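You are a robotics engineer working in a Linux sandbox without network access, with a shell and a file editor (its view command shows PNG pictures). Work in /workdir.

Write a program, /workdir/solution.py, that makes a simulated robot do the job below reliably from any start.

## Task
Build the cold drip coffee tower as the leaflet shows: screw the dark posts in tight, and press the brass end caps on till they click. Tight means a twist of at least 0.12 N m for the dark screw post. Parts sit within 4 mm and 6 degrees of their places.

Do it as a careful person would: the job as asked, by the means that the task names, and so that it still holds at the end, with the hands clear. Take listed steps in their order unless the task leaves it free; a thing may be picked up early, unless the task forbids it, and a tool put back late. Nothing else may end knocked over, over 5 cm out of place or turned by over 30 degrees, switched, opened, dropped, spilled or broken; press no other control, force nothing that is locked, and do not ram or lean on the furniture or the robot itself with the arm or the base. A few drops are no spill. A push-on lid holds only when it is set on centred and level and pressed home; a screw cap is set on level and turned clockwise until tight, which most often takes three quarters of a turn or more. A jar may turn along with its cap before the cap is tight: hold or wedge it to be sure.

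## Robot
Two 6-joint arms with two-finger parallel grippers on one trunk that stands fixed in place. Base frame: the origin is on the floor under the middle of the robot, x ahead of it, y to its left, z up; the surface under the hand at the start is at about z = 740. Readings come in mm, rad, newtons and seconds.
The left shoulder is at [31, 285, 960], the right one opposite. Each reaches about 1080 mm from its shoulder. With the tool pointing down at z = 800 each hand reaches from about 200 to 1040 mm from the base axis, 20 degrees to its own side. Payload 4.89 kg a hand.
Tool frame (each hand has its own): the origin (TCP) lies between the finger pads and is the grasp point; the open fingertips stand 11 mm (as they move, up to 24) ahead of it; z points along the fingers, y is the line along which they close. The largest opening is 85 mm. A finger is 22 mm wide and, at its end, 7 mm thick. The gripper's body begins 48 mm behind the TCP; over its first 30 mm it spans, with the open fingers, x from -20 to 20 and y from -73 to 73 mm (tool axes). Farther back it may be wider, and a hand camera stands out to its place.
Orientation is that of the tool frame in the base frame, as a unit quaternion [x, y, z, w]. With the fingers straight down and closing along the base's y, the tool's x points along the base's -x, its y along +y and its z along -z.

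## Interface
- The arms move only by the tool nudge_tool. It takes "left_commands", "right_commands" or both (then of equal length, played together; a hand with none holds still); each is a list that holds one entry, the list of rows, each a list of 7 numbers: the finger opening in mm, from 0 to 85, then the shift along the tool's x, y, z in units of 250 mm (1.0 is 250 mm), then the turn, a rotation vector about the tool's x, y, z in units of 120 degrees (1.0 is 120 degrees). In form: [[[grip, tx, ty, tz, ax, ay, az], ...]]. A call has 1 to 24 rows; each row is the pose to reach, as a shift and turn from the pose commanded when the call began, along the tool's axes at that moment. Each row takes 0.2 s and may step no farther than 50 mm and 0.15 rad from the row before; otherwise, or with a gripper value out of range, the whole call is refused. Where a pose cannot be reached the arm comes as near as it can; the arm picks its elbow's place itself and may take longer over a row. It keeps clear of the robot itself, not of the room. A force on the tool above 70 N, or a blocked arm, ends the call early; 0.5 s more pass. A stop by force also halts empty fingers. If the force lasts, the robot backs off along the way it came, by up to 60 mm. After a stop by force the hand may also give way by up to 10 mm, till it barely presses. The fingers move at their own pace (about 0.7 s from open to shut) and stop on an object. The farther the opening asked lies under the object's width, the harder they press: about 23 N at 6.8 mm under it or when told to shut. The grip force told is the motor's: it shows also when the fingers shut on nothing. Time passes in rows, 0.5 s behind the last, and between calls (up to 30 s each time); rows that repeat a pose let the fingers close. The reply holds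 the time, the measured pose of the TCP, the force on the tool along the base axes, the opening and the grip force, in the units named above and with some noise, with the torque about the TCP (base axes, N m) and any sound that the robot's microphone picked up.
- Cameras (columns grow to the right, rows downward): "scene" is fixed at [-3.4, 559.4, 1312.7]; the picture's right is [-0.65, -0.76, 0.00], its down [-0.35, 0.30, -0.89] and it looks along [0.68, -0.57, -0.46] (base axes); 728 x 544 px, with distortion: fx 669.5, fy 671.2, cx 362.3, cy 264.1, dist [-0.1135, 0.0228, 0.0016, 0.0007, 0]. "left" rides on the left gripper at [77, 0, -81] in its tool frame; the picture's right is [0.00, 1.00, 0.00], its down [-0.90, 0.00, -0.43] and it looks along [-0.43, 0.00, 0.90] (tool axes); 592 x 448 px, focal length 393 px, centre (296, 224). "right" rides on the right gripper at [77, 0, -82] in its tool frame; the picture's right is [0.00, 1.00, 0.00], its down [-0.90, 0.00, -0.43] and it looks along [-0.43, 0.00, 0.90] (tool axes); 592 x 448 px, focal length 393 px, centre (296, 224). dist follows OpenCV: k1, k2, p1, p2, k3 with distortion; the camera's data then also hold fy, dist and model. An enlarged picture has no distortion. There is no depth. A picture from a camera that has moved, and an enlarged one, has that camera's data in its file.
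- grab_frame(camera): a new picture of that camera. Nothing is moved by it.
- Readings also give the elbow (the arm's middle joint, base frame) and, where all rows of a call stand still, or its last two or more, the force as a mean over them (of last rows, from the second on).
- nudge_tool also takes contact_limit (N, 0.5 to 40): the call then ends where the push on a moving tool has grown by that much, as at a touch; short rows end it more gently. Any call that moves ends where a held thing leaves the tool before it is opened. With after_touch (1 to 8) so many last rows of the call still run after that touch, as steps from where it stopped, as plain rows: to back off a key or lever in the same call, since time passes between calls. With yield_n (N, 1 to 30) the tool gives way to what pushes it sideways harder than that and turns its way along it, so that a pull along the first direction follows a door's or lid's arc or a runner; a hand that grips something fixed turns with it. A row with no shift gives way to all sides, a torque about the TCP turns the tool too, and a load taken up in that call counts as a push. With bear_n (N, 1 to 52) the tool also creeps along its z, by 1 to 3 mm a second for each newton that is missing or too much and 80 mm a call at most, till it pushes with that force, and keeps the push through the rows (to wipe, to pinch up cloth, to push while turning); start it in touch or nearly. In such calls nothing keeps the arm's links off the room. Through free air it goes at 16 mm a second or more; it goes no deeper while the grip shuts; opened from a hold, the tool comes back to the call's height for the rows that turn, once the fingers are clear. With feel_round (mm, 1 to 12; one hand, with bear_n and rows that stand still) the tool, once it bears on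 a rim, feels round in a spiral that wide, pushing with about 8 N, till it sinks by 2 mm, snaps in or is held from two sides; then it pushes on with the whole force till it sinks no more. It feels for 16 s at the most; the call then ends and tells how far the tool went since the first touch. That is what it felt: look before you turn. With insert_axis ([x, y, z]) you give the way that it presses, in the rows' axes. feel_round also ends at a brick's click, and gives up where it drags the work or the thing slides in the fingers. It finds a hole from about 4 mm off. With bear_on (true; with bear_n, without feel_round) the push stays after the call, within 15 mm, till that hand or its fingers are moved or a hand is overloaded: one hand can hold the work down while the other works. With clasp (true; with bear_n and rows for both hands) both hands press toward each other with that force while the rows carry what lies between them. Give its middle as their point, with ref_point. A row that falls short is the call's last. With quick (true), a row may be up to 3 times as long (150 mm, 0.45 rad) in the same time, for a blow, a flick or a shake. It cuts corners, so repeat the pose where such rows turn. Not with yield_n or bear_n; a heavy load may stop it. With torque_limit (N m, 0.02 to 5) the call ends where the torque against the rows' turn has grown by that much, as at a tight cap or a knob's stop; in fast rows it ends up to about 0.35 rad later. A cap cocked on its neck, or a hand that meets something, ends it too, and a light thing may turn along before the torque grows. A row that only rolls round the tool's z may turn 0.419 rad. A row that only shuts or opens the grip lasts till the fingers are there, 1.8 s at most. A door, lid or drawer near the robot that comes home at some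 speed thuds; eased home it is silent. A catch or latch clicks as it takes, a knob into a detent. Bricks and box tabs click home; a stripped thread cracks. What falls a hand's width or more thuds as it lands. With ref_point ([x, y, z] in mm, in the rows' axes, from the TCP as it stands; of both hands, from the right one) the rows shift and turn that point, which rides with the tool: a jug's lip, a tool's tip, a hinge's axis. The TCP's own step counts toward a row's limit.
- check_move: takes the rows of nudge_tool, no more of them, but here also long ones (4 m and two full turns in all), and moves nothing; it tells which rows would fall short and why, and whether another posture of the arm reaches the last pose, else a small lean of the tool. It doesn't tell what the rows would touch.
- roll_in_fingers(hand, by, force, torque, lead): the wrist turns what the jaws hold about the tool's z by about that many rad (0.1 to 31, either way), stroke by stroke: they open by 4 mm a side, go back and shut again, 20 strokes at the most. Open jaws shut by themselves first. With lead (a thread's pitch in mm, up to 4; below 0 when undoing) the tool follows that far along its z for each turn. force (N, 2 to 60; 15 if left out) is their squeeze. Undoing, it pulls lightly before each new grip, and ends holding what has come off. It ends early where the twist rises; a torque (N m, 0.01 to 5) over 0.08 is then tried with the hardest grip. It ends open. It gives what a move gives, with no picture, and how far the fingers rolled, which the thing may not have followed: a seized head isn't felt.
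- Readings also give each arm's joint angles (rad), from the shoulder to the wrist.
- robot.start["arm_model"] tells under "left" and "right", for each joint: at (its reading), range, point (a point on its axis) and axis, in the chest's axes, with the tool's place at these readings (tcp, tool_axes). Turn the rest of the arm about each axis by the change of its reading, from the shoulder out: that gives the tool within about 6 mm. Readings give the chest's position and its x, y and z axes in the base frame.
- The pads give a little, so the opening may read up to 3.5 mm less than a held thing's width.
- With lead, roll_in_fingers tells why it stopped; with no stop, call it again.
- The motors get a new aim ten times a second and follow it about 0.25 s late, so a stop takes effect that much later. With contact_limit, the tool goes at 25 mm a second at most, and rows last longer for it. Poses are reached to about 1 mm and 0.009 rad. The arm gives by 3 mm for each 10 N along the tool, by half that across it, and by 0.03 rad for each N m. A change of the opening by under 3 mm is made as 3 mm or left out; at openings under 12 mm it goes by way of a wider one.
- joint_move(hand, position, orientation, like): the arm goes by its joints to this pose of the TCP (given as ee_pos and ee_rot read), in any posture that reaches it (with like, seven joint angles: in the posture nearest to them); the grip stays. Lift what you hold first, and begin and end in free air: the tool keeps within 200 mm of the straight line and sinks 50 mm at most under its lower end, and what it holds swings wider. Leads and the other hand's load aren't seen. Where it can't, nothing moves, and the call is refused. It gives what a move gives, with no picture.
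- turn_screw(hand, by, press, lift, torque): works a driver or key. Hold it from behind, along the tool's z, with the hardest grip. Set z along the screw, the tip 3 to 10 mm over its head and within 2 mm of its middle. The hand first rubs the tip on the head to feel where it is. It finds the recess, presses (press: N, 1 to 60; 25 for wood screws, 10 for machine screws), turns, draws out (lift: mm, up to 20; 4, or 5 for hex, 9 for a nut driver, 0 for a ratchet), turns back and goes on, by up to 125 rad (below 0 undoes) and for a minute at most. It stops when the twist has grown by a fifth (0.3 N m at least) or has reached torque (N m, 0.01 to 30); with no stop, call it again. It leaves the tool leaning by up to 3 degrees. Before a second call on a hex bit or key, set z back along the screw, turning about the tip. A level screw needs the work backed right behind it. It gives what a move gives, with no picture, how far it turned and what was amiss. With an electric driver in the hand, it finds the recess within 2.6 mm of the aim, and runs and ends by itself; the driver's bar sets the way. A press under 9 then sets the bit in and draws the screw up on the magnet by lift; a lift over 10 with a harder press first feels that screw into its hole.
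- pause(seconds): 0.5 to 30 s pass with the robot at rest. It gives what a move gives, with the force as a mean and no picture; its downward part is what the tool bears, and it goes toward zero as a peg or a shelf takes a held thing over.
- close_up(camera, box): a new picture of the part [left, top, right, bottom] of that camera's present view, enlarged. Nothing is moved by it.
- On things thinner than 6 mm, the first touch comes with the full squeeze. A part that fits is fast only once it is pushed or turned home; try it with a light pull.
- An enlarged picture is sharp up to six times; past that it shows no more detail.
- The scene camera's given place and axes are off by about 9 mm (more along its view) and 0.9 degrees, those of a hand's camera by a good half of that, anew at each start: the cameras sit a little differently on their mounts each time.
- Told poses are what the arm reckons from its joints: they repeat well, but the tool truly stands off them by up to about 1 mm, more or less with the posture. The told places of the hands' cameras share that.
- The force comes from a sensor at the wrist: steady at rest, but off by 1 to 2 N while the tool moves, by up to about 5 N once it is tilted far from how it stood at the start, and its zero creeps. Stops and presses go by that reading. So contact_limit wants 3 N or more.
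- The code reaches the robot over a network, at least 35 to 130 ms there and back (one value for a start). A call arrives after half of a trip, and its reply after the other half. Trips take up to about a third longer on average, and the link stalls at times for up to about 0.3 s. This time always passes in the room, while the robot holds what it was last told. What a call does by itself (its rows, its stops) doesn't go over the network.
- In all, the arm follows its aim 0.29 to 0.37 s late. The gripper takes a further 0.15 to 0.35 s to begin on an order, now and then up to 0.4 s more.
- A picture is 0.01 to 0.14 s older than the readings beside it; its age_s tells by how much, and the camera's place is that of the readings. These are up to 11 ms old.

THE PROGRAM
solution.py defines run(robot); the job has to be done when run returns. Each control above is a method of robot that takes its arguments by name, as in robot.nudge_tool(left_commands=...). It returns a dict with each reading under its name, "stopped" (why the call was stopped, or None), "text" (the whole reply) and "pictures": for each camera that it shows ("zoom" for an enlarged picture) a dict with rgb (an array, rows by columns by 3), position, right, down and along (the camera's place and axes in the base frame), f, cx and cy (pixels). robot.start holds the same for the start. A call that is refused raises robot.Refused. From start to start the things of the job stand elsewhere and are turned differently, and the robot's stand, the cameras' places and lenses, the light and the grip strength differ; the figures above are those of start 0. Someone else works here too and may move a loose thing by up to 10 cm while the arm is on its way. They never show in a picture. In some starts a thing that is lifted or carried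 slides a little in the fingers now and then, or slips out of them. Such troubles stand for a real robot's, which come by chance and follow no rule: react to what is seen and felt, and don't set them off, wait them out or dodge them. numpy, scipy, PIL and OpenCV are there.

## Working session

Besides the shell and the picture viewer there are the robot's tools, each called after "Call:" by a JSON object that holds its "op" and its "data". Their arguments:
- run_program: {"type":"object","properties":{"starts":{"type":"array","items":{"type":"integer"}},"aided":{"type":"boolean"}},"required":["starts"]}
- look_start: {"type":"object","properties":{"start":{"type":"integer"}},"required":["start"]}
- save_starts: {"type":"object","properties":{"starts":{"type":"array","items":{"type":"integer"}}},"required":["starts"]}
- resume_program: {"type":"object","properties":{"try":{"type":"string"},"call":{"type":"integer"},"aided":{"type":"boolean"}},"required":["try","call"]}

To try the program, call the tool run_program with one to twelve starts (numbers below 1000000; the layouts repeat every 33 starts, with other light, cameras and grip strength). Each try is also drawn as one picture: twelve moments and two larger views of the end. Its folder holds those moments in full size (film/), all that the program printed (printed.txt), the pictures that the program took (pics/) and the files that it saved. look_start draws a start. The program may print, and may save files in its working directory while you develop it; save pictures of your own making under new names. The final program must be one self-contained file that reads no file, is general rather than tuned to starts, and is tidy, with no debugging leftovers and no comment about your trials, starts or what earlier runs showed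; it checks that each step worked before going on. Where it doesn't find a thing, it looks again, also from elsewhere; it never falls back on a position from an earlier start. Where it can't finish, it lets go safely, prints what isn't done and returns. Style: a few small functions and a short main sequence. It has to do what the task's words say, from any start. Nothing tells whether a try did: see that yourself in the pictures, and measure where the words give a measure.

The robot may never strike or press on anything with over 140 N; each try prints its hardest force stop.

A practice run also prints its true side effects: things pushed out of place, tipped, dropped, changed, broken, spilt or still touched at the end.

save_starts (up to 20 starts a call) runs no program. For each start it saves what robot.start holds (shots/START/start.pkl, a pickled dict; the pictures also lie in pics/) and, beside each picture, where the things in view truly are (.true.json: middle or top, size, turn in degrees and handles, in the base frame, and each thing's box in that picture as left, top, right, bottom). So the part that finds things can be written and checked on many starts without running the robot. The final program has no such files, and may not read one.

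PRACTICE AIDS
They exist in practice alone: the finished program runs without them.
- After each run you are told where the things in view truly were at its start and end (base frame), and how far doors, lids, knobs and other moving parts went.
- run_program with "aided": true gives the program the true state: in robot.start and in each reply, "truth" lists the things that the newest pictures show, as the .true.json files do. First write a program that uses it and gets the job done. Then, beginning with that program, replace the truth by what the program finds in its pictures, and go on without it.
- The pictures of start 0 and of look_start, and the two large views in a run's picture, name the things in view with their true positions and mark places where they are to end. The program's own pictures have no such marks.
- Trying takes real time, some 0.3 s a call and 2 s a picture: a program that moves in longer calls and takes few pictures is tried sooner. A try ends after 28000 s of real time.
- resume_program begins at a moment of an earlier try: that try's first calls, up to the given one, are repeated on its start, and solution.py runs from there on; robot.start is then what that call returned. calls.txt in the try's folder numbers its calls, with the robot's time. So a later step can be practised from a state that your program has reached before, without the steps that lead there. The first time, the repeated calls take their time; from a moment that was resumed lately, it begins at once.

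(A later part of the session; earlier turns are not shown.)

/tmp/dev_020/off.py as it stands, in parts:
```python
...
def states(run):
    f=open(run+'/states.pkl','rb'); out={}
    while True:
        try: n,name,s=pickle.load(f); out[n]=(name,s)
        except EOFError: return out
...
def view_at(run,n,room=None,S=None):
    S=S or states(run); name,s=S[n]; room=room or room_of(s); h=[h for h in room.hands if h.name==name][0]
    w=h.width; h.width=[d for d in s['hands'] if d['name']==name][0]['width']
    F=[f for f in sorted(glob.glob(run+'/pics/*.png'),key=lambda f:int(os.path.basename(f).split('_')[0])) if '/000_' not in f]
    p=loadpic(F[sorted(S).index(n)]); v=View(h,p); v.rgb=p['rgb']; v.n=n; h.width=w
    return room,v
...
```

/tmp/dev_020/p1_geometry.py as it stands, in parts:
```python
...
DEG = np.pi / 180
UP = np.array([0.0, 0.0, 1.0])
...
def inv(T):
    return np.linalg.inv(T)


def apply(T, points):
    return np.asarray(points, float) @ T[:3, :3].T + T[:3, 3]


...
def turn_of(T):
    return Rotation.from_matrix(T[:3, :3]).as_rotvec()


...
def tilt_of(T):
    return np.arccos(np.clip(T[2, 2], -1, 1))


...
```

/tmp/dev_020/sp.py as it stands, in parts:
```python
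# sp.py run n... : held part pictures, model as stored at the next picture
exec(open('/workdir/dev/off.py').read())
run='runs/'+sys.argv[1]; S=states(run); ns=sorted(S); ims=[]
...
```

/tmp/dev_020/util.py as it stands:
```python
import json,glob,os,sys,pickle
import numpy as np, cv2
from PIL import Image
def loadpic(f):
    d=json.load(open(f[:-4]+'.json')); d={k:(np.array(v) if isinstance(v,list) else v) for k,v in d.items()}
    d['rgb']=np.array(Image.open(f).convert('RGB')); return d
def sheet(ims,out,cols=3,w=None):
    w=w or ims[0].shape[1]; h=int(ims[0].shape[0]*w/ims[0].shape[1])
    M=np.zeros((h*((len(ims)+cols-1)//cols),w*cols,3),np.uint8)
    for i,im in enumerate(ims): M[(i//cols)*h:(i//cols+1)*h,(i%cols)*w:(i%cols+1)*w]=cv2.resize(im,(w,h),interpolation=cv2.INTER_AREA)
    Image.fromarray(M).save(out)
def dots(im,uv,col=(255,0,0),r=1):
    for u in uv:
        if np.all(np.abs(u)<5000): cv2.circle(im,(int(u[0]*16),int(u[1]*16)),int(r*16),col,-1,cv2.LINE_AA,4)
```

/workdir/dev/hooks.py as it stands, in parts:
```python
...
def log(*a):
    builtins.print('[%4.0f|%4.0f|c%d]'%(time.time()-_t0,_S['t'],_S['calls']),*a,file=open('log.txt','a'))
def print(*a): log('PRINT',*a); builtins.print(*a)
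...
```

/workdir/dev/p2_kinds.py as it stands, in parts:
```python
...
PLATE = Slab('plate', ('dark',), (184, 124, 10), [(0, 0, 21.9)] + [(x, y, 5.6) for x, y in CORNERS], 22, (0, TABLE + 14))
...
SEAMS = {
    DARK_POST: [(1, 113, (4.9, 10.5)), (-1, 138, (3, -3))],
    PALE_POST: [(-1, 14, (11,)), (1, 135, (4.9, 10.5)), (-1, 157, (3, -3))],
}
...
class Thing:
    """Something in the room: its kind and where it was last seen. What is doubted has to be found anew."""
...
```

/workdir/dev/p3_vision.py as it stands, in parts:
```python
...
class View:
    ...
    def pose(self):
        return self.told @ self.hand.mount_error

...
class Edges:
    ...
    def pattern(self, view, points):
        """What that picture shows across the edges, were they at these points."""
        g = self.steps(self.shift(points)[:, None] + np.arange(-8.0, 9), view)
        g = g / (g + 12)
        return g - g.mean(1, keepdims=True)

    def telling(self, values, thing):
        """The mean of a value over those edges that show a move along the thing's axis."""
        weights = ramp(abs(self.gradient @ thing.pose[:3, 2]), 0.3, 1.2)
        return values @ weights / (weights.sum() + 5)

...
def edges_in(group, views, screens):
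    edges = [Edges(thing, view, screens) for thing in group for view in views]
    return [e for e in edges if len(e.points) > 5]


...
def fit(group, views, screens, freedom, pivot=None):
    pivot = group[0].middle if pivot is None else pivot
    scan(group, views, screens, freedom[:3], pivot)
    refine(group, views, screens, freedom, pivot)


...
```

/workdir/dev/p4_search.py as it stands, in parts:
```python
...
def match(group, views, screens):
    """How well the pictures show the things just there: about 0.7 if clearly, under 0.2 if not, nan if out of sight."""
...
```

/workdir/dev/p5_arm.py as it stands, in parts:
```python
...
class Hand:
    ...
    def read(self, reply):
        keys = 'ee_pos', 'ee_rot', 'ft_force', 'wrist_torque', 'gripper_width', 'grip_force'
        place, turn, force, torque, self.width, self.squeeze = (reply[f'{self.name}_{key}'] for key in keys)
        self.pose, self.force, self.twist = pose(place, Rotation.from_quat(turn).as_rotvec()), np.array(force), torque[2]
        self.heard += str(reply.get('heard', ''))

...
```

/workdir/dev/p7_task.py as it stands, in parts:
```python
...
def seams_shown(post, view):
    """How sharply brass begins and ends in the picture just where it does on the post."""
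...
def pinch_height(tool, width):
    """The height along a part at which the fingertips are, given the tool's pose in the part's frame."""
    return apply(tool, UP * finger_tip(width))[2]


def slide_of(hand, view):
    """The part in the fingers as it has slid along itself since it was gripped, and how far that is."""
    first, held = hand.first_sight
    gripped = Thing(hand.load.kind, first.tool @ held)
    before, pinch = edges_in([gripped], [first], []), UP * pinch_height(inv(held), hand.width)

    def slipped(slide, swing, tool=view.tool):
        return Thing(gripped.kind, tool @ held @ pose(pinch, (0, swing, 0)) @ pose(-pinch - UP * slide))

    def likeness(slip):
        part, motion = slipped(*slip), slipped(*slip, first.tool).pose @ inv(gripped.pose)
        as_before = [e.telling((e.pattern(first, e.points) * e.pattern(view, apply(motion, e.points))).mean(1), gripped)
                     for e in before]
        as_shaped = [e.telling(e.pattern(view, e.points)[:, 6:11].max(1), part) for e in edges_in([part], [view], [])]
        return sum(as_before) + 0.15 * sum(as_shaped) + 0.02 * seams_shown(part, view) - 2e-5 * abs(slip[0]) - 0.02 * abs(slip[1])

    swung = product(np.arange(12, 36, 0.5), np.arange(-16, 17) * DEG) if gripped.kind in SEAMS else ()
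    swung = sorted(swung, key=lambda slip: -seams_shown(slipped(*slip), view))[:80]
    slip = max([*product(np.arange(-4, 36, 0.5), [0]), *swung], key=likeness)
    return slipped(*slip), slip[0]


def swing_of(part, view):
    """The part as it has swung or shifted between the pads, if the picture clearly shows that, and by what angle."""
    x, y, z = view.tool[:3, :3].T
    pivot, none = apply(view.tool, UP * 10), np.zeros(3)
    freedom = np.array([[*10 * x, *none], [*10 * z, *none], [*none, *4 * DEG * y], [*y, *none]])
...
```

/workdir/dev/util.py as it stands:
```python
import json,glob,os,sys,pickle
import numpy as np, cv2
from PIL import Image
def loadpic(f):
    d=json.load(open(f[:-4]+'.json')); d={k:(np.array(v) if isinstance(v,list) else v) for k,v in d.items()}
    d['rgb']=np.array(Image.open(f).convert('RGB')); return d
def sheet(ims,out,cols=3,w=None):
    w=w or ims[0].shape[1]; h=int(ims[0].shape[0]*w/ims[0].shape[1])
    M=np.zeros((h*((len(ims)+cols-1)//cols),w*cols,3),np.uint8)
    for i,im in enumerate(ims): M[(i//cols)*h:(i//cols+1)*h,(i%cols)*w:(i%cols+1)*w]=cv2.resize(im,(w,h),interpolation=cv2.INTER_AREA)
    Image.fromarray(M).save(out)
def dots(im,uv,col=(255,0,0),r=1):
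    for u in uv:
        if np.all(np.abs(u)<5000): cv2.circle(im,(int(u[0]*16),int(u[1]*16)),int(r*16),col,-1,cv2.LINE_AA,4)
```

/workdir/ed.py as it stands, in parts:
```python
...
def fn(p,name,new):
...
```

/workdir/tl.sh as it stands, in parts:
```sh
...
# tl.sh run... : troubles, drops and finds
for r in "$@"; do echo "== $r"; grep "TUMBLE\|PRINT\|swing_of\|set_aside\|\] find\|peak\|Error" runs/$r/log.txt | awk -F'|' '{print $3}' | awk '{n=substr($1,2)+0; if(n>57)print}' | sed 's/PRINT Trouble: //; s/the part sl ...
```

```bash
cd /workdir && cat ed.py dev/sp.py; cat > dev/t_b.py <<'EOF'
exec(open('/workdir/dev/off.py').read())
import re
def sag_of(part, view):
    pivot, none = apply(view.tool, UP * 10), np.zeros(3)
    y=view.tool[:3,1]; z=part.pose[:3,2]; x=np.cross(y,z)
    freedom = np.array([[*none, *8*DEG*x], [*none, *8*DEG*y], [*5*z, *none], [*2*x, *none], [*1.5*y, *none], [*none, *DEG*z]])
    g=copy(part); fit([g],[view],[],freedom,pivot)
    return g
for run in sorted(glob.glob('runs/02[012]_*')):
    L=open(run+'/log.txt').read()
    if not os.path.exists(run+'/states.pkl'): continue
    S=states(run); ns=sorted(S)
    for m in list(re.finditer(r'c(\d+)\] inspect_load plate slid (\S+) nominal (TRUE.*? t\d+)?',L))[:4]:
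        n=int(m.group(1)); name,s=S[n]
        # first sight = last picture before with this hand having load
        k=n
        while True:
            k2=ns[ns.index(k)-1]
            if not [h for h in S[k2][1]['hands'] if h['name']==name][0]['load']: break
            k=k2
        r0,v0=view_at(run,k,None,S); room,v=view_at(run,n,None,S); h=[h for h in r0.hands if h.name==name][0]
        out=[]
        for vv in (v0,v):
            part=Thing(PLATE,vv.tool@h.load.pose); g=sag_of(part,vv); d=inv(part.pose)@g.pose
            out.append('%s %s %.2f>%.2f'%(d[:3,3].round(1),(turn_of(d)/DEG).round(1),match([part],[vv],[]),match([g],[vv],[])))
        print(run[5:],n,m.group(2),m.group(3),'|',' | '.join(out).replace('  ',' ').replace('  ',' '))
EOF
python dev/t_b.py 2>&1 | cut -c1-190
```

```text
def sub(p,a,b,n=1):
    p='/workdir/dev/'+p if '/' not in p else p; s=open(p).read()
    assert s.count(a)>=1,(p,a[:60])
    assert n==0 or s.count(a)==n,(p,a[:60],s.count(a))
    open(p,'w').write(s.replace(a,b))
def fn(p,name,new):
    import re
    p='/workdir/dev/'+p; s=open(p).read()
    m=re.search(r'^( *)def %s\(.*?\n(?=\n*\1\S|\n+\S|\Z)'%name,s,re.S|re.M) ; assert m,name
    ind=m.group(1); L=s[m.start():].split('\n'); k=1
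    while k<len(L) and (not L[k].strip() or L[k].startswith(ind+' ')): k+=1
    while not L[k-1].strip(): k-=1
    open(p,'w').write(s[:m.start()]+new.strip('\n')+'\n'+'\n'.join(L[k:]))
# sp.py run n... : held part pictures, model as stored at the next picture
exec(open('/workdir/dev/off.py').read())
run='runs/'+sys.argv[1]; S=states(run); ns=sorted(S); ims=[]
for a in sys.argv[2:]:
    n=int(a); room,v=view_at(run,n,None,S); h=v.hand; nxt=[d for d in S[ns[min(ns.index(n)+1,len(ns)-1)]][1]['hands'] if d['name']==h.name][0]['load']
    L=[Thing(h.load.kind,v.tool@(nxt[1] if nxt else h.load.pose))] if h.load else room.things
    ims.append(draw(v,L)[:,100:492])
sheet(ims,'pics/v.png',5,350)
020_start14 312 0.5 TRUE[-0.   0.1  0.4] t1 | [-0.2 -0.3 0.9] [-0.4 -0.7 0.3] 0.36>0.56 | [-0.1 -0.2 0.5] [-0.5 -1.1 0.2] 0.45>0.67
020_start14 319 5.0 TRUE[-0.6 -0.5 -6.4] t1 | [-0.2 -0.3 0.9] [-0.4 -0.7 0.3] 0.36>0.56 | [-0.2 -0.3 -5.4] [-0.1 -0.6 -0.2] 0.20>0.73
020_start14 501 0.0 TRUE[ 0.2  0.6 -0.5] t0 | [ 0.4 -0.1 -0.1] [ 0.8 0.6 -0.1] 0.26>0.69 | [ 0.2 -0.2 -0.3] [ 0.3 0.6 -0.1] 0.37>0.66
020_start19 338 0.0 TRUE[-0.4  0.5 -0.1] t0 | [ 0.1 -0.3 -0.2] [-0.3 -1.3 -0.1] 0.44>0.70 | [-0.1 -0.4 0.1] [-0.2 -0.6 0.1] 0.48>0.74
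020_start19 522 0.0 TRUE[0.8 0.3 0.7] t0 | [-0.5 -0.2 0.7] [0.1 0.2 0.3] 0.54>0.83 | [-0.4 -0.1 0.5] [0.1 0.1 0.2] 0.43>0.68
020_start20 344 0.5 TRUE[ 0.5  0.7 -0.8] t0 | [ 0.7 -0.5 -3. ] [-1. -2.8 0. ] 0.37>0.60 | [ 0.4 -0.7 -2.3] [-2.1 -2. 0.2] 0.41>0.64
020_start22 472 0.0 TRUE[0.1 0.4 0.3] t0 | [0.3 0.3 1. ] [ 0.4 -0.9 0.4] 0.36>0.55 | [0.6 0.3 0.7] [ 0.1 -1.1 0.3] 0.46>0.59
020_start22 657 0.0 TRUE[-0.2 -0.1  0.3] t0 | [0.1 0.6 0.7] [ 0.2 0.3 -0.3] 0.36>0.78 | [0.2 0.6 0.6] [ 0.4 0.3 -0.2] 0.37>0.70
020_start23 306 6.5 TRUE[ 2.5 -1.  -3.7] t0 | [ 0.3 -0.7 -5.1] [-0.3 -3.3 0.3] 0.27>0.47 | [-0.1 -0.5 -5. ] [-1.3 2.8 0.1] 0.15>0.43
020_start23 313 6.5 TRUE[ 2.6 -0.9 -3.7] t1 | [ 0.3 -0.7 -5.1] [-0.3 -3.3 0.3] 0.27>0.47 | [-0.3 -0.3 -3.7] [-1.9 3.6 -0.2] 0.10>0.39
020_start23 320 6.5 TRUE[ 2.6 -1.1 -3.4] t0 | [ 0.3 -0.7 -5.1] [-0.3 -3.3 0.3] 0.27>0.47 | [ 0.2 -0.9 -5.8] [-3.4 -0.5 0.1] 0.13>0.54
020_start23 327 6.5 TRUE[ 2.6 -0.9 -3.6] t0 | [ 0.3 -0.7 -5.1] [-0.3 -3.3 0.3] 0.27>0.47 | [ 0.2 -1. -5.5] [-3.2 -0.3 0.1] 0.16>0.53
020_start31 395 0.0 TRUE[-0.2 -0.1 -1.6] t0 | [-0.1 0.4 0.4] [ 1.3 2.3 -0.3] 0.41>0.52 | [-0.2 0.4 0.4] [ 0.9 2.3 -0.3] 0.45>0.69
020_start31 576 0.0 TRUE[-0.6 -0.  -1.2] t0 | [0. 0.6 0.7] [ 1. 1.9 -0.2] 0.40>0.52 | [-0.1 0.6 0.3] [ 0.8 2. -0.2] 0.45>0.65
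020_start7 302 0.5 TRUE[-0.2 -0.1 -0.4] t0 | [ 0.3 0.6 -6.9] [ 7.2 -2. 0.3] 0.34>0.49 | [ 0.2 -0.7 0.8] [-2.4 -2. 0.2] 0.35>0.52
020_start7 532 0.0 TRUE[-0.5 -0.6 -0. ] t0 | [ 0.2 -0.8 1.4] [-3.4 0.6 -0.1] 0.16>0.51 | [-0.5 -0.3 1.8] [-6.8 0.2 -0.2] 0.22>0.54
020_start8 395 0.5 TRUE[ 0.2  0.7 -0.9] t1 | [0.5 0.1 8.7] [-6.9 1.6 0.1] 0.27>0.66 | [0.4 0.1 9. ] [-6.5 2.8 0.1] 0.28>0.63
020_start8 580 6.5 TRUE[ 1.8  1.2 -6.2] t0 | [-0.7 0.3 -2.6] [ 2. -0.4 -0. ] 0.39>0.63 | [-0.2 0.6 -2. ] [-7. -1. 0.] 0.12>0.43
021_start11 439 0.0 TRUE[-1.4 -0.3 -0.9] t0 | [-0.2 0.4 -0.8] [ 2.6 -1.1 -0.2] 0.43>0.65 | [-0.5 0. 2.8] [2.8 1.4 0. ] 0.34>0.58
021_start11 756 -0.5 TRUE[ 0.3 -1.4 -0.3] t1 | [-0.6 0.5 0.6] [ 0.4 1.4 -0. ] 0.36>0.39 | [0.2 0.2 2.3] [-0.1 1.1 -0. ] 0.24>0.33
021_start12 309 0.5 TRUE[0.2 0.  0.4] t0 | [-0.1 0.3 1.9] [-1.6 -2.8 0.2] 0.33>0.55 | [0.1 0.3 0.9] [ 0.8 -2.4 0.4] 0.49>0.63
021_start3 422 4.5 TRUE[ 0.4  0.3 -4.5] t0 | [0.3 0.1 0.3] [-0.3 0.2 0. ] 0.60>0.62 | [ 0.1 0.1 -4.4] [1.2 0.4 0.1] 0.40>0.67
021_start5 381 0.5 TRUE[-0.3 -0.5  0.6] t0 | [ 0.5 0.1 10.1] [-7.2 5.9 0. ] 0.21>0.41 | [ 0.5 0.5 -1.9] [ 3.6 -1. 0.1] 0.25>0.50
021_start6 510 0.0 TRUE[-0.2  0.2 -0.7] t0 | [0.2 0.4 0.8] [ 0.1 -2.3 -0.1] 0.19>0.45 | [ 0.5 -0.1 5. ] [-4.5 -1.9 -0. ] 0.25>0.54
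021_start6 764 0.0 TRUE[-2.1  0.7 -0.1] t0 | [-0.3 -0.1 3.5] [ 0.1 4.3 -0.2] 0.35>0.53 | [-0.9 0.2 2.2] [-1.3 3.1 -0.4] 0.40>0.63
022_start12 478 0.5 TRUE[ 0.9 -0.2  0.5] t0 | [-0. -0. 2.6] [-1.3 -3.4 0.2] 0.31>0.54 | [0.2 0. 2.5] [-2.8 -3.7 0.1] 0.46>0.58
022_start12 660 0.0 TRUE[ 0.8  0.1 -0.6] t0 | [-0.7 0.6 -1.5] [ 2.8 3.4 -0.2] 0.34>0.51 | [-0.4 0.2 6.4] [-9.3 3. -0.1] 0.38>0.61
022_start16 516 0.0 TRUE[ 0.3 -0.7  0.2] t1 | [-0.1 0.3 0.1] [ 0.2 -0.4 0.3] 0.44>0.62 | [0.1 0.2 0.3] [ 0.5 -1.3 0.1] 0.55>0.73
022_start17 592 1.5 TRUE[0.5 0.1 0.1] t0 | [-1. -0.5 0.5] [-0.1 -2.6 -0. ] 0.20>0.54 | [ 0.2 -0.2 -1.4] [ 1.3 -2.7 -0.1] 0.32>0.52
022_start17 597 -0.5 TRUE[-0.4  0.5 -0.7] t2 | [-1. -0.5 0.5] [-0.1 -2.6 -0. ] 0.20>0.54 | [-0.9 -0.4 -0.3] [ 0.9 -0.1 -0.1] 0.37>0.60
022_start17 902 0.0 TRUE[0.9 0.3 0.7] t1 | [ 0.4 -0.2 -0.1] [-3.1 -0.6 0.1] 0.49>0.61 | [-0.3 -0.3 -0.8] [-2.4 -1.3 0.1] 0.35>0.57
022_start21 438 3.0 TRUE[ 0.4 -0.  -2.8] t0 | [ 0.6 0.3 -1.2] [ 0.7 -0.5 -0.2] 0.44>0.71 | [ 0.4 0.7 -3.1] [-0.5 -0.7 -0.4] 0.25>0.62
022_start24 662 0.0 TRUE[ 2.2  0.8 -0.8] t0 | [-0.3 -1. -2. ] [-1.3 -0.2 0.3] 0.40>0.70 | [-0. -0.7 -0. ] [ 2.6 -1.6 0.4] 0.25>0.61
022_start24 961 -2.0 TRUE[ 0.4 -0.1 -1.3] t5 | [-0.4 0.3 -1.3] [ 5. 2.5 -0.4] 0.34>0.40 | [-0. -0. 6.7] [-6.4 -1.4 -0.1] 0.20>0.44
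022_start24 968 3.5 TRUE[-0.2  0.2 -0.4] t8 | [-0.4 0.3 -1.3] [ 5. 2.5 -0.4] 0.34>0.40 | [ 0.4 0.5 -1.5] [ 5.7 -4.6 0.3] 0.15>0.43
022_start24 975 -2.5 TRUE[-1.2 -0.1  7.6] t9 | [-0.4 0.3 -1.3] [ 5. 2.5 -0.4] 0.34>0.40 | [1.2 0.1 3.2] [-2.7 -2.2 -0. ] 0.22>0.42
022_start5 485 1.5 TRUE[-0.   0.1 -0.7] t1 | [0.8 0.2 0.5] [0.6 3.6 0. ] 0.23>0.57 | [ 0.8 0.1 -0.5] [0.9 2.1 0.1] 0.27>0.64
022_start5 491 1.0 TRUE[-0.2  0.4 -0.1] t0 | [0.8 0.2 0.5] [0.6 3.6 0. ] 0.23>0.57 | [ 0.7 0.1 -0.5] [1. 2.1 0.2] 0.25>0.61
022_start5 735 0.5 TRUE[-0.1 -0.5 -0.7] t0 | [ 1.2 0.1 -0.1] [1.5 1.8 0.1] 0.41>0.62 | [ 0.8 0.2 -1.1] [1.5 1.6 0.2] 0.48>0.64
022_start9 484 0.0 TRUE[ 0.5  2.5 -0.8] t0 | [ 0.6 -0.8 3.4] [2.7 1.5 0.4] 0.27>0.61 | [ 0.8 -0.9 7.8] [-1. 7.1 0.1] 0.18>0.49
022_start9 491 0.5 TRUE[-0.1  2.  -1.6] t0 | [ 0.6 -0.8 3.4] [2.7 1.5 0.4] 0.27>0.61 | [ 0.9 -0.5 8.1] [-0.5 7.6 0.1] 0.19>0.45
022_start9 498 -1.0 TRUE[ 0.3  2.3 -0.8] t2 | [ 0.6 -0.8 3.4] [2.7 1.5 0.4] 0.27>0.61 | [ 0.6 -0.5 10.3] [1.9 5.9 0.1] 0.30>0.45
022_start9 1049 0.5 TRUE[ 0.5 -0.  -0.8] t0 | [-1.3 0. -1.3] [ 0.3 -0.1 0. ] 0.21>0.67 | [-0.7 0. -1.6] [ 0.3 -0.2 -0. ] 0.17>0.65
```

```bash
cd /workdir && cat > dev/t_b.py <<'EOF'
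exec(open('/workdir/dev/off.py').read())
import re
def sag_of(first, held, view):
    gripped=Thing(PLATE, first.tool@held)
    e,=edges_in([gripped],[first],[])
    pivot=apply(first.tool, UP*10); y=first.tool[:3,1]; z=gripped.pose[:3,2]; x=np.cross(y,z)
    ref=e.pattern(first,e.points)
    def lik(s):
        M=view.tool@inv(first.tool)@pose(pivot - s[0]*z, (s[1]*x+s[2]*y)*DEG)@pose(-pivot)
        return (ref*e.pattern(view,apply(M,e.points))).mean()/(ref*ref).mean()
    a=max(product(np.arange(-4,12,.5),[0],[0]),key=lik)
    b=max(product(np.arange(-4,12,1),np.arange(-12,13,1.5),np.arange(-9,10,3)),key=lik)
    b=max(product(*[c+d*np.arange(-2,3) for c,d in zip(b,(.4,.6,1))]),key=lik)
    return '%.1f %.2f | %s %.2f'%(a[0],lik(a),np.round(b,1),lik(b))
for run in sorted(glob.glob('runs/02[012]_*')):
    L=open(run+'/log.txt').read()
    if not os.path.exists(run+'/states.pkl'): continue
    S=states(run); ns=sorted(S)
    for m in list(re.finditer(r'c(\d+)\] inspect_load plate slid (\S+) nominal (TRUE.*? t\d+)?',L))[:5]:
        n=int(m.group(1)); name,s=S[n]
        k=n
        while True:
            k2=ns[ns.index(k)-1]
            if not [h for h in S[k2][1]['hands'] if h['name']==name][0]['load']: break
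            k=k2
        r0,v0=view_at(run,k,None,S); room,v=view_at(run,n,None,S); h=[h for h in r0.hands if h.name==name][0]
        print(run[5:],n,m.group(2),m.group(3).replace('  ',' '),'|',sag_of(v0,h.load.pose,v).replace('  ',' '))
EOF
time python dev/t_b.py 2>&1 | cut -c1-190
```

```text
020_start14 312 0.5 TRUE[-0.  0.1 0.4] t1 | -4.0 0.00 | [ 7.2 -1.5 -10. ] 0.04
020_start14 319 5.0 TRUE[-0.6 -0.5 -6.4] t1 | -4.0 0.00 | [ 9. -3. -6.] 0.03
020_start14 501 0.0 TRUE[ 0.2 0.6 -0.5] t0 | -4.0 0.00 | [ 2.8 -9.3 -3. ] 0.03
020_start19 338 0.0 TRUE[-0.4 0.5 -0.1] t0 | -4.0 0.00 | [-3.4 10.5 9. ] 0.02
020_start19 522 0.0 TRUE[0.8 0.3 0.7] t0 | -4.0 0.00 | [ -4.8 -13.2 -11. ] 0.00
020_start20 344 0.5 TRUE[ 0.5 0.7 -0.8] t0 | 1.0 0.01 | [-1. -3. -3.] 0.05
020_start22 472 0.0 TRUE[0.1 0.4 0.3] t0 | -3.0 0.01 | [4. 1.5 3. ] 0.04
020_start22 657 0.0 TRUE[-0.2 -0.1 0.3] t0 | 6.5 0.05 | [-1.  4.8 10. ] 0.11
020_start23 306 6.5 TRUE[ 2.5 -1. -3.7] t0 | -4.0 0.00 | [ -4.8 -13.2 -11. ] 0.00
020_start23 313 6.5 TRUE[ 2.6 -0.9 -3.7] t1 | -4.0 0.00 | [ -4.8 -13.2 -11. ] 0.00
020_start23 320 6.5 TRUE[ 2.6 -1.1 -3.4] t0 | -4.0 0.00 | [ -4.8 -13.2 -11. ] 0.00
020_start23 327 6.5 TRUE[ 2.6 -0.9 -3.6] t0 | -4.0 0.00 | [ -4.8 -13.2 -11. ] 0.00
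020_start23 334 6.5 TRUE[ 1.9 -1.5 -2.9] t1 | -4.0 0.00 | [ -4.8 -13.2 -11. ] 0.00
020_start31 395 0.0 TRUE[-0.2 -0.1 -1.6] t0 | 11.0 0.00 | [ 2. -10.5 -6. ] 0.03
020_start31 576 0.0 TRUE[-0.6 -0. -1.2] t0 | 8.5 0.03 | [8. 6. 6.] 0.07
020_start7 302 0.5 TRUE[-0.2 -0.1 -0.4] t0 | 2.0 0.02 | [ 3. -3. -3.] 0.04
020_start7 532 0.0 TRUE[-0.5 -0.6 -0. ] t0 | -4.0 0.00 | [ -4.8 -13.2 -11. ] 0.00
020_start8 395 0.5 TRUE[ 0.2 0.7 -0.9] t1 | -4.0 0.00 | [ -4.8 -13.2 -11. ] 0.00
020_start8 580 6.5 TRUE[ 1.8 1.2 -6.2] t0 | -4.0 0.00 | [ -4.8 -13.2 -11. ] 0.00
021_start11 439 0.0 TRUE[-1.4 -0.3 -0.9] t0 | -2.5 0.03 | [ 8. -1.5 6. ] 0.03
021_start11 756 -0.5 TRUE[ 0.3 -1.4 -0.3] t1 | -4.0 0.00 | [ -4.8 -13.2 -11. ] 0.00
021_start12 309 0.5 TRUE[0.2 0. 0.4] t0 | -4.0 0.00 | [ 0. 10.5 9. ] 0.03
021_start3 422 4.5 TRUE[ 0.4 0.3 -4.5] t0 | -4.0 0.00 | [ 11. -12. -3.] 0.04
021_start5 381 0.5 TRUE[-0.3 -0.5 0.6] t0 | -2.5 0.00 | [-1. 10.5 3. ] 0.04
021_start6 510 0.0 TRUE[-0.2 0.2 -0.7] t0 | -4.0 0.00 | [ 9.6 -10.2 -1. ] 0.05
021_start6 764 0.0 TRUE[-2.1 0.7 -0.1] t0 | -4.0 0.00 | [ -4.8 -13.2 -11. ] 0.00
022_start12 478 0.5 TRUE[ 0.9 -0.2 0.5] t0 | -4.0 0.00 | [ -4.8 -13.2 -11. ] 0.00
022_start12 660 0.0 TRUE[ 0.8 0.1 -0.6] t0 | -4.0 0.00 | [ -4.4 -12.6  7. ] 0.03
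022_start16 516 0.0 TRUE[ 0.3 -0.7 0.2] t1 | -4.0 0.01 | [-4. 3. 0.] 0.03
022_start17 592 1.5 TRUE[0.5 0.1 0.1] t0 | 11.0 0.03 | [11. -1.5 0. ] 0.03
022_start17 597 -0.5 TRUE[-0.4 0.5 -0.7] t2 | -4.0 0.00 | [ 10. -12. -9.] 0.05
022_start17 902 0.0 TRUE[0.9 0.3 0.7] t1 | -4.0 0.00 | [ -4.8 -13.2 -11. ] 0.00
022_start21 438 3.0 TRUE[ 0.4 -0. -2.8] t0 | -3.5 0.00 | [-3.  7.5 3. ] 0.02
022_start24 662 0.0 TRUE[ 2.2 0.8 -0.8] t0 | -4.0 0.00 | [ -4.8 -13.2 -11. ] 0.00
022_start24 961 -2.0 TRUE[ 0.4 -0.1 -1.3] t5 | 8.5 0.01 | [6.6 2.7 2. ] 0.02
022_start24 968 3.5 TRUE[-0.2 0.2 -0.4] t8 | 7.5 0.01 | [3.4 1.5 4. ] 0.03
022_start24 975 -2.5 TRUE[-1.2 -0.1 7.6] t9 | -4.0 0.00 | [ -0.4 -11.1 11. ] 0.03
022_start24 980 -2.0 TRUE[-1.4 1.1 9.5] t10 | -4.0 0.00 | [-3. -4.5 9. ] 0.03
022_start5 485 1.5 TRUE[-0.  0.1 -0.7] t1 | -4.0 0.00 | [10. -0.9 -6. ] 0.04
022_start5 491 1.0 TRUE[-0.2 0.4 -0.1] t0 | -4.0 0.00 | [ 8.4 6.6 -9. ] 0.03
022_start5 735 0.5 TRUE[-0.1 -0.5 -0.7] t0 | 9.5 0.02 | [ 2. -10.5 -9. ] 0.03
022_start9 484 0.0 TRUE[ 0.5 2.5 -0.8] t0 | -0.5 0.04 | [ 1. -6. 0.] 0.04
022_start9 491 0.5 TRUE[-0.1 2. -1.6] t0 | -1.0 0.04 | [-1.6 8.7 5. ] 0.04
022_start9 498 -1.0 TRUE[ 0.3 2.3 -0.8] t2 | 0.5 0.04 | [0. 1.5 0. ] 0.04
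022_start9 1049 0.5 TRUE[ 0.5 -0. -0.8] t0 | 5.0 0.00 | [-0.6 9.  7. ] 0.01
real	0m21.801s
user	0m21.820s
sys	0m0.159s
```

```bash
cd /workdir && sed -i 's/M=view.tool@inv(first.tool)@pose(pivot/M=pose(pivot/' dev/t_b.py && python dev/t_b.py 2>&1 | cut -c1-190
```

```text
020_start14 312 0.5 TRUE[-0.  0.1 0.4] t1 | 0.5 0.87 | [0.4 0. 0. ] 0.87
020_start14 319 5.0 TRUE[-0.6 -0.5 -6.4] t1 | 5.0 0.61 | [7.4 0. 3. ] 0.74
020_start14 501 0.0 TRUE[ 0.2 0.6 -0.5] t0 | 0.0 0.79 | [0. 0. 0.] 0.79
020_start19 338 0.0 TRUE[-0.4 0.5 -0.1] t0 | 0.0 0.84 | [0. 0. 0.] 0.84
020_start19 522 0.0 TRUE[0.8 0.3 0.7] t0 | 0.0 0.96 | [0. 0. 0.] 0.96
020_start20 344 0.5 TRUE[ 0.5 0.7 -0.8] t0 | 0.0 0.86 | [ 0. -0.6 0. ] 0.86
020_start22 472 0.0 TRUE[0.1 0.4 0.3] t0 | 0.0 0.89 | [0.4 0. 0. ] 0.89
020_start22 657 0.0 TRUE[-0.2 -0.1 0.3] t0 | 0.0 0.84 | [0. 0. 0.] 0.84
020_start23 306 6.5 TRUE[ 2.5 -1. -3.7] t0 | 4.0 0.44 | [ 2.2 1.2 -4. ] 0.66
020_start23 313 6.5 TRUE[ 2.6 -0.9 -3.7] t1 | 4.0 0.42 | [ 3.2 2.4 -3. ] 0.61
020_start23 320 6.5 TRUE[ 2.6 -1.1 -3.4] t0 | 4.0 0.47 | [ 3.2 2.4 -3. ] 0.68
020_start23 327 6.5 TRUE[ 2.6 -0.9 -3.6] t0 | 4.0 0.42 | [ 3.2 2.4 -3. ] 0.63
020_start23 334 6.5 TRUE[ 1.9 -1.5 -2.9] t1 | 4.0 0.43 | [ 3.6 3. -3. ] 0.66
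020_start31 395 0.0 TRUE[-0.2 -0.1 -1.6] t0 | 0.0 0.82 | [0. 0. 0.] 0.82
020_start31 576 0.0 TRUE[-0.6 -0. -1.2] t0 | 0.0 0.85 | [0. 0. 0.] 0.85
020_start7 302 0.5 TRUE[-0.2 -0.1 -0.4] t0 | 0.0 0.73 | [-0.4 0.6 0. ] 0.74
020_start7 532 0.0 TRUE[-0.5 -0.6 -0. ] t0 | 0.0 0.80 | [0. 0.6 0. ] 0.81
020_start8 395 0.5 TRUE[ 0.2 0.7 -0.9] t1 | 0.0 0.82 | [-0.4 -0.6 0. ] 0.82
020_start8 580 6.5 TRUE[ 1.8 1.2 -6.2] t0 | 5.5 0.55 | [ 5.2 -0.6 -1. ] 0.70
021_start11 439 0.0 TRUE[-1.4 -0.3 -0.9] t0 | 0.0 0.74 | [0. 0. 0.] 0.74
021_start11 756 -0.5 TRUE[ 0.3 -1.4 -0.3] t1 | 0.0 0.51 | [ 0.  0.6 -1. ] 0.68
021_start12 309 0.5 TRUE[0.2 0. 0.4] t0 | 0.5 0.81 | [-0.8 0.9 -1. ] 0.82
021_start3 422 4.5 TRUE[ 0.4 0.3 -4.5] t0 | 4.0 0.79 | [4.8 0. 1. ] 0.81
021_start5 381 0.5 TRUE[-0.3 -0.5 0.6] t0 | 0.0 0.84 | [0. 0. 0.] 0.84
021_start6 510 0.0 TRUE[-0.2 0.2 -0.7] t0 | 0.5 0.80 | [0.4 0. 0. ] 0.81
021_start6 764 0.0 TRUE[-2.1 0.7 -0.1] t0 | 0.0 0.87 | [0. 0. 0.] 0.87
022_start12 478 0.5 TRUE[ 0.9 -0.2 0.5] t0 | 0.5 0.82 | [0. 0.6 0. ] 0.82
022_start12 660 0.0 TRUE[ 0.8 0.1 -0.6] t0 | 0.5 0.81 | [ 0.6 -0.9 0. ] 0.82
022_start16 516 0.0 TRUE[ 0.3 -0.7 0.2] t1 | 0.0 0.81 | [-0.8 0.6 -1. ] 0.82
022_start17 592 1.5 TRUE[0.5 0.1 0.1] t0 | 0.5 0.73 | [0. 0.6 0. ] 0.74
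022_start17 597 -0.5 TRUE[-0.4 0.5 -0.7] t2 | -1.0 0.54 | [0. 1.5 3. ] 0.73
022_start17 902 0.0 TRUE[0.9 0.3 0.7] t1 | 0.0 0.89 | [ 0. -0.6 0. ] 0.89
022_start21 438 3.0 TRUE[ 0.4 -0. -2.8] t0 | 3.0 0.75 | [ 3. -0.6 0. ] 0.76
022_start24 662 0.0 TRUE[ 2.2 0.8 -0.8] t0 | 0.0 0.82 | [0. 0. 0.] 0.82
022_start24 961 -2.0 TRUE[ 0.4 -0.1 -1.3] t5 | -2.5 0.27 | [-0.4 0.6 -5. ] 0.54
022_start24 968 3.5 TRUE[-0.2 0.2 -0.4] t8 | -2.5 0.10 | [ 0. -1.5 -8. ] 0.50
022_start24 975 -2.5 TRUE[-1.2 -0.1 7.6] t9 | -2.5 0.12 | [-1. -9. -6.] 0.46
022_start24 980 -2.0 TRUE[-1.4 1.1 9.5] t10 | -2.5 0.26 | [ 0.2 -0.3 -2. ] 0.55
022_start5 485 1.5 TRUE[-0.  0.1 -0.7] t1 | 0.0 0.87 | [0.4 0.6 0. ] 0.87
022_start5 491 1.0 TRUE[-0.2 0.4 -0.1] t0 | 0.0 0.86 | [0.4 0.6 0. ] 0.86
022_start5 735 0.5 TRUE[-0.1 -0.5 -0.7] t0 | 0.0 0.76 | [0.4 0.6 0. ] 0.76
022_start9 484 0.0 TRUE[ 0.5 2.5 -0.8] t0 | 0.0 0.78 | [0. 0. 0.] 0.78
022_start9 491 0.5 TRUE[-0.1 2. -1.6] t0 | 0.0 0.79 | [-0.8 -0.6 -1. ] 0.80
022_start9 498 -1.0 TRUE[ 0.3 2.3 -0.8] t2 | -1.0 0.75 | [-0.2 0.6 1. ] 0.79
022_start9 1049 0.5 TRUE[ 0.5 -0. -0.8] t0 | 0.0 0.88 | [0. 0. 0.] 0.88
```

```bash
cd /workdir && cp -r dev /tmp/dev_022 && cat > /tmp/e1.py <<'EOF'
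import sys; sys.path.insert(0,'/workdir')
from ed import *
# --- plate swing in the fingers
fn('p7_task.py','slide_of','''
def slide_of(hand, view):
    """The part in the fingers as it has slid along itself, and perhaps swung, since it was gripped; and how far it slid."""
    first, held = hand.first_sight
    gripped = Thing(hand.load.kind, first.tool @ held)
    before, pinch = edges_in([gripped], [first], []), UP * pinch_height(inv(held), hand.width)

    def slipped(slide, swing, tool=view.tool):
        return Thing(gripped.kind, tool @ held @ pose(pinch, swing * held[1, :3]) @ pose(-pinch - UP * slide))

    def likeness(slip):
        part, motion = slipped(*slip), slipped(*slip, first.tool).pose @ inv(gripped.pose)
        as_before = [e.telling((e.pattern(first, e.points) * e.pattern(view, apply(motion, e.points))).mean(1), gripped)
                     for e in before]
        as_shaped = [e.telling(e.pattern(view, e.points)[:, 6:11].max(1), part) for e in edges_in([part], [view], [])]
        return sum(as_before) + 0.15 * sum(as_shaped) + 0.02 * seams_shown(part, view) - 2e-5 * abs(slip[0]) - 0.02 * abs(slip[1])

    slips = list(product(np.arange(-4, 36, 0.5), [0]))
    if gripped.kind in SEAMS:
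        swung = product(np.arange(12, 36, 0.5), np.arange(-16, 17) * DEG)
        slips += sorted(swung, key=lambda slip: -seams_shown(slipped(*slip), view))[:80]
    elif gripped.kind is PLATE:
        slips += product(np.arange(-1, 9), [sign * angle * DEG for angle in range(3, 15) for sign in (-1, 1)])
    slip = max(slips, key=likeness)
    return slipped(*slip), slip[0]
''')
EOF
python /tmp/e1.py; cat > dev/t_b.py <<'EOF'
exec(open('/workdir/dev/off.py').read())
import re
for run in sorted(glob.glob('runs/02[012]_*')):
    L=open(run+'/log.txt').read()
    if not os.path.exists(run+'/states.pkl'): continue
    S=states(run); ns=sorted(S)
    for m in list(re.finditer(r'c(\d+)\] inspect_load plate slid (\S+) nominal (TRUE.*? t\d+)?',L))[:5]:
        n=int(m.group(1)); name,s=S[n]
        k=n
        while True:
            k2=ns[ns.index(k)-1]
            if not [h for h in S[k2][1]['hands'] if h['name']==name][0]['load']: break
            k=k2
        r0,v0=view_at(run,k,None,S); room,v=view_at(run,n,None,S); h=v.hand; h.first_sight=v0,v0.hand.load.pose
        p,sl=slide_of(h,v)
        if abs(sl)>.6 or tilt_of(p.pose)>1.5*DEG: print(run[5:],n,m.group(2),m.group(3).replace('  ',' '),'| %.1f tilt %.0f'%(sl,tilt_of(p.pose)/DEG))
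EOF
time python dev/t_b.py
```

```text
020_start14 319 5.0 TRUE[-0.6 -0.5 -6.4] t1 | 5.0 tilt 1
020_start23 306 6.5 TRUE[ 2.5 -1. -3.7] t0 | 4.0 tilt 3
020_start23 313 6.5 TRUE[ 2.6 -0.9 -3.7] t1 | 4.0 tilt 2
020_start23 320 6.5 TRUE[ 2.6 -1.1 -3.4] t0 | 4.0 tilt 3
020_start23 327 6.5 TRUE[ 2.6 -0.9 -3.6] t0 | 4.0 tilt 3
020_start23 334 6.5 TRUE[ 1.9 -1.5 -2.9] t1 | 4.0 tilt 3
020_start8 580 6.5 TRUE[ 1.8 1.2 -6.2] t0 | 6.5 tilt 0
021_start3 422 4.5 TRUE[ 0.4 0.3 -4.5] t0 | 4.5 tilt 0
022_start17 592 1.5 TRUE[0.5 0.1 0.1] t0 | 1.5 tilt 0
022_start21 438 3.0 TRUE[ 0.4 -0. -2.8] t0 | 3.0 tilt 1
022_start24 961 -2.0 TRUE[ 0.4 -0.1 -1.3] t5 | 1.0 tilt 3
022_start24 968 3.5 TRUE[-0.2 0.2 -0.4] t8 | -1.0 tilt 6
022_start24 975 -2.5 TRUE[-1.2 -0.1 7.6] t9 | -1.0 tilt 3
022_start24 980 -2.0 TRUE[-1.4 1.1 9.5] t10 | -2.0 tilt 0
022_start5 485 1.5 TRUE[-0.  0.1 -0.7] t1 | 1.5 tilt 0
022_start5 491 1.0 TRUE[-0.2 0.4 -0.1] t0 | 1.0 tilt 0
022_start9 498 -1.0 TRUE[ 0.3 2.3 -0.8] t2 | -1.0 tilt 0
real	0m20.012s
user	0m20.035s
sys	0m0.172s
```

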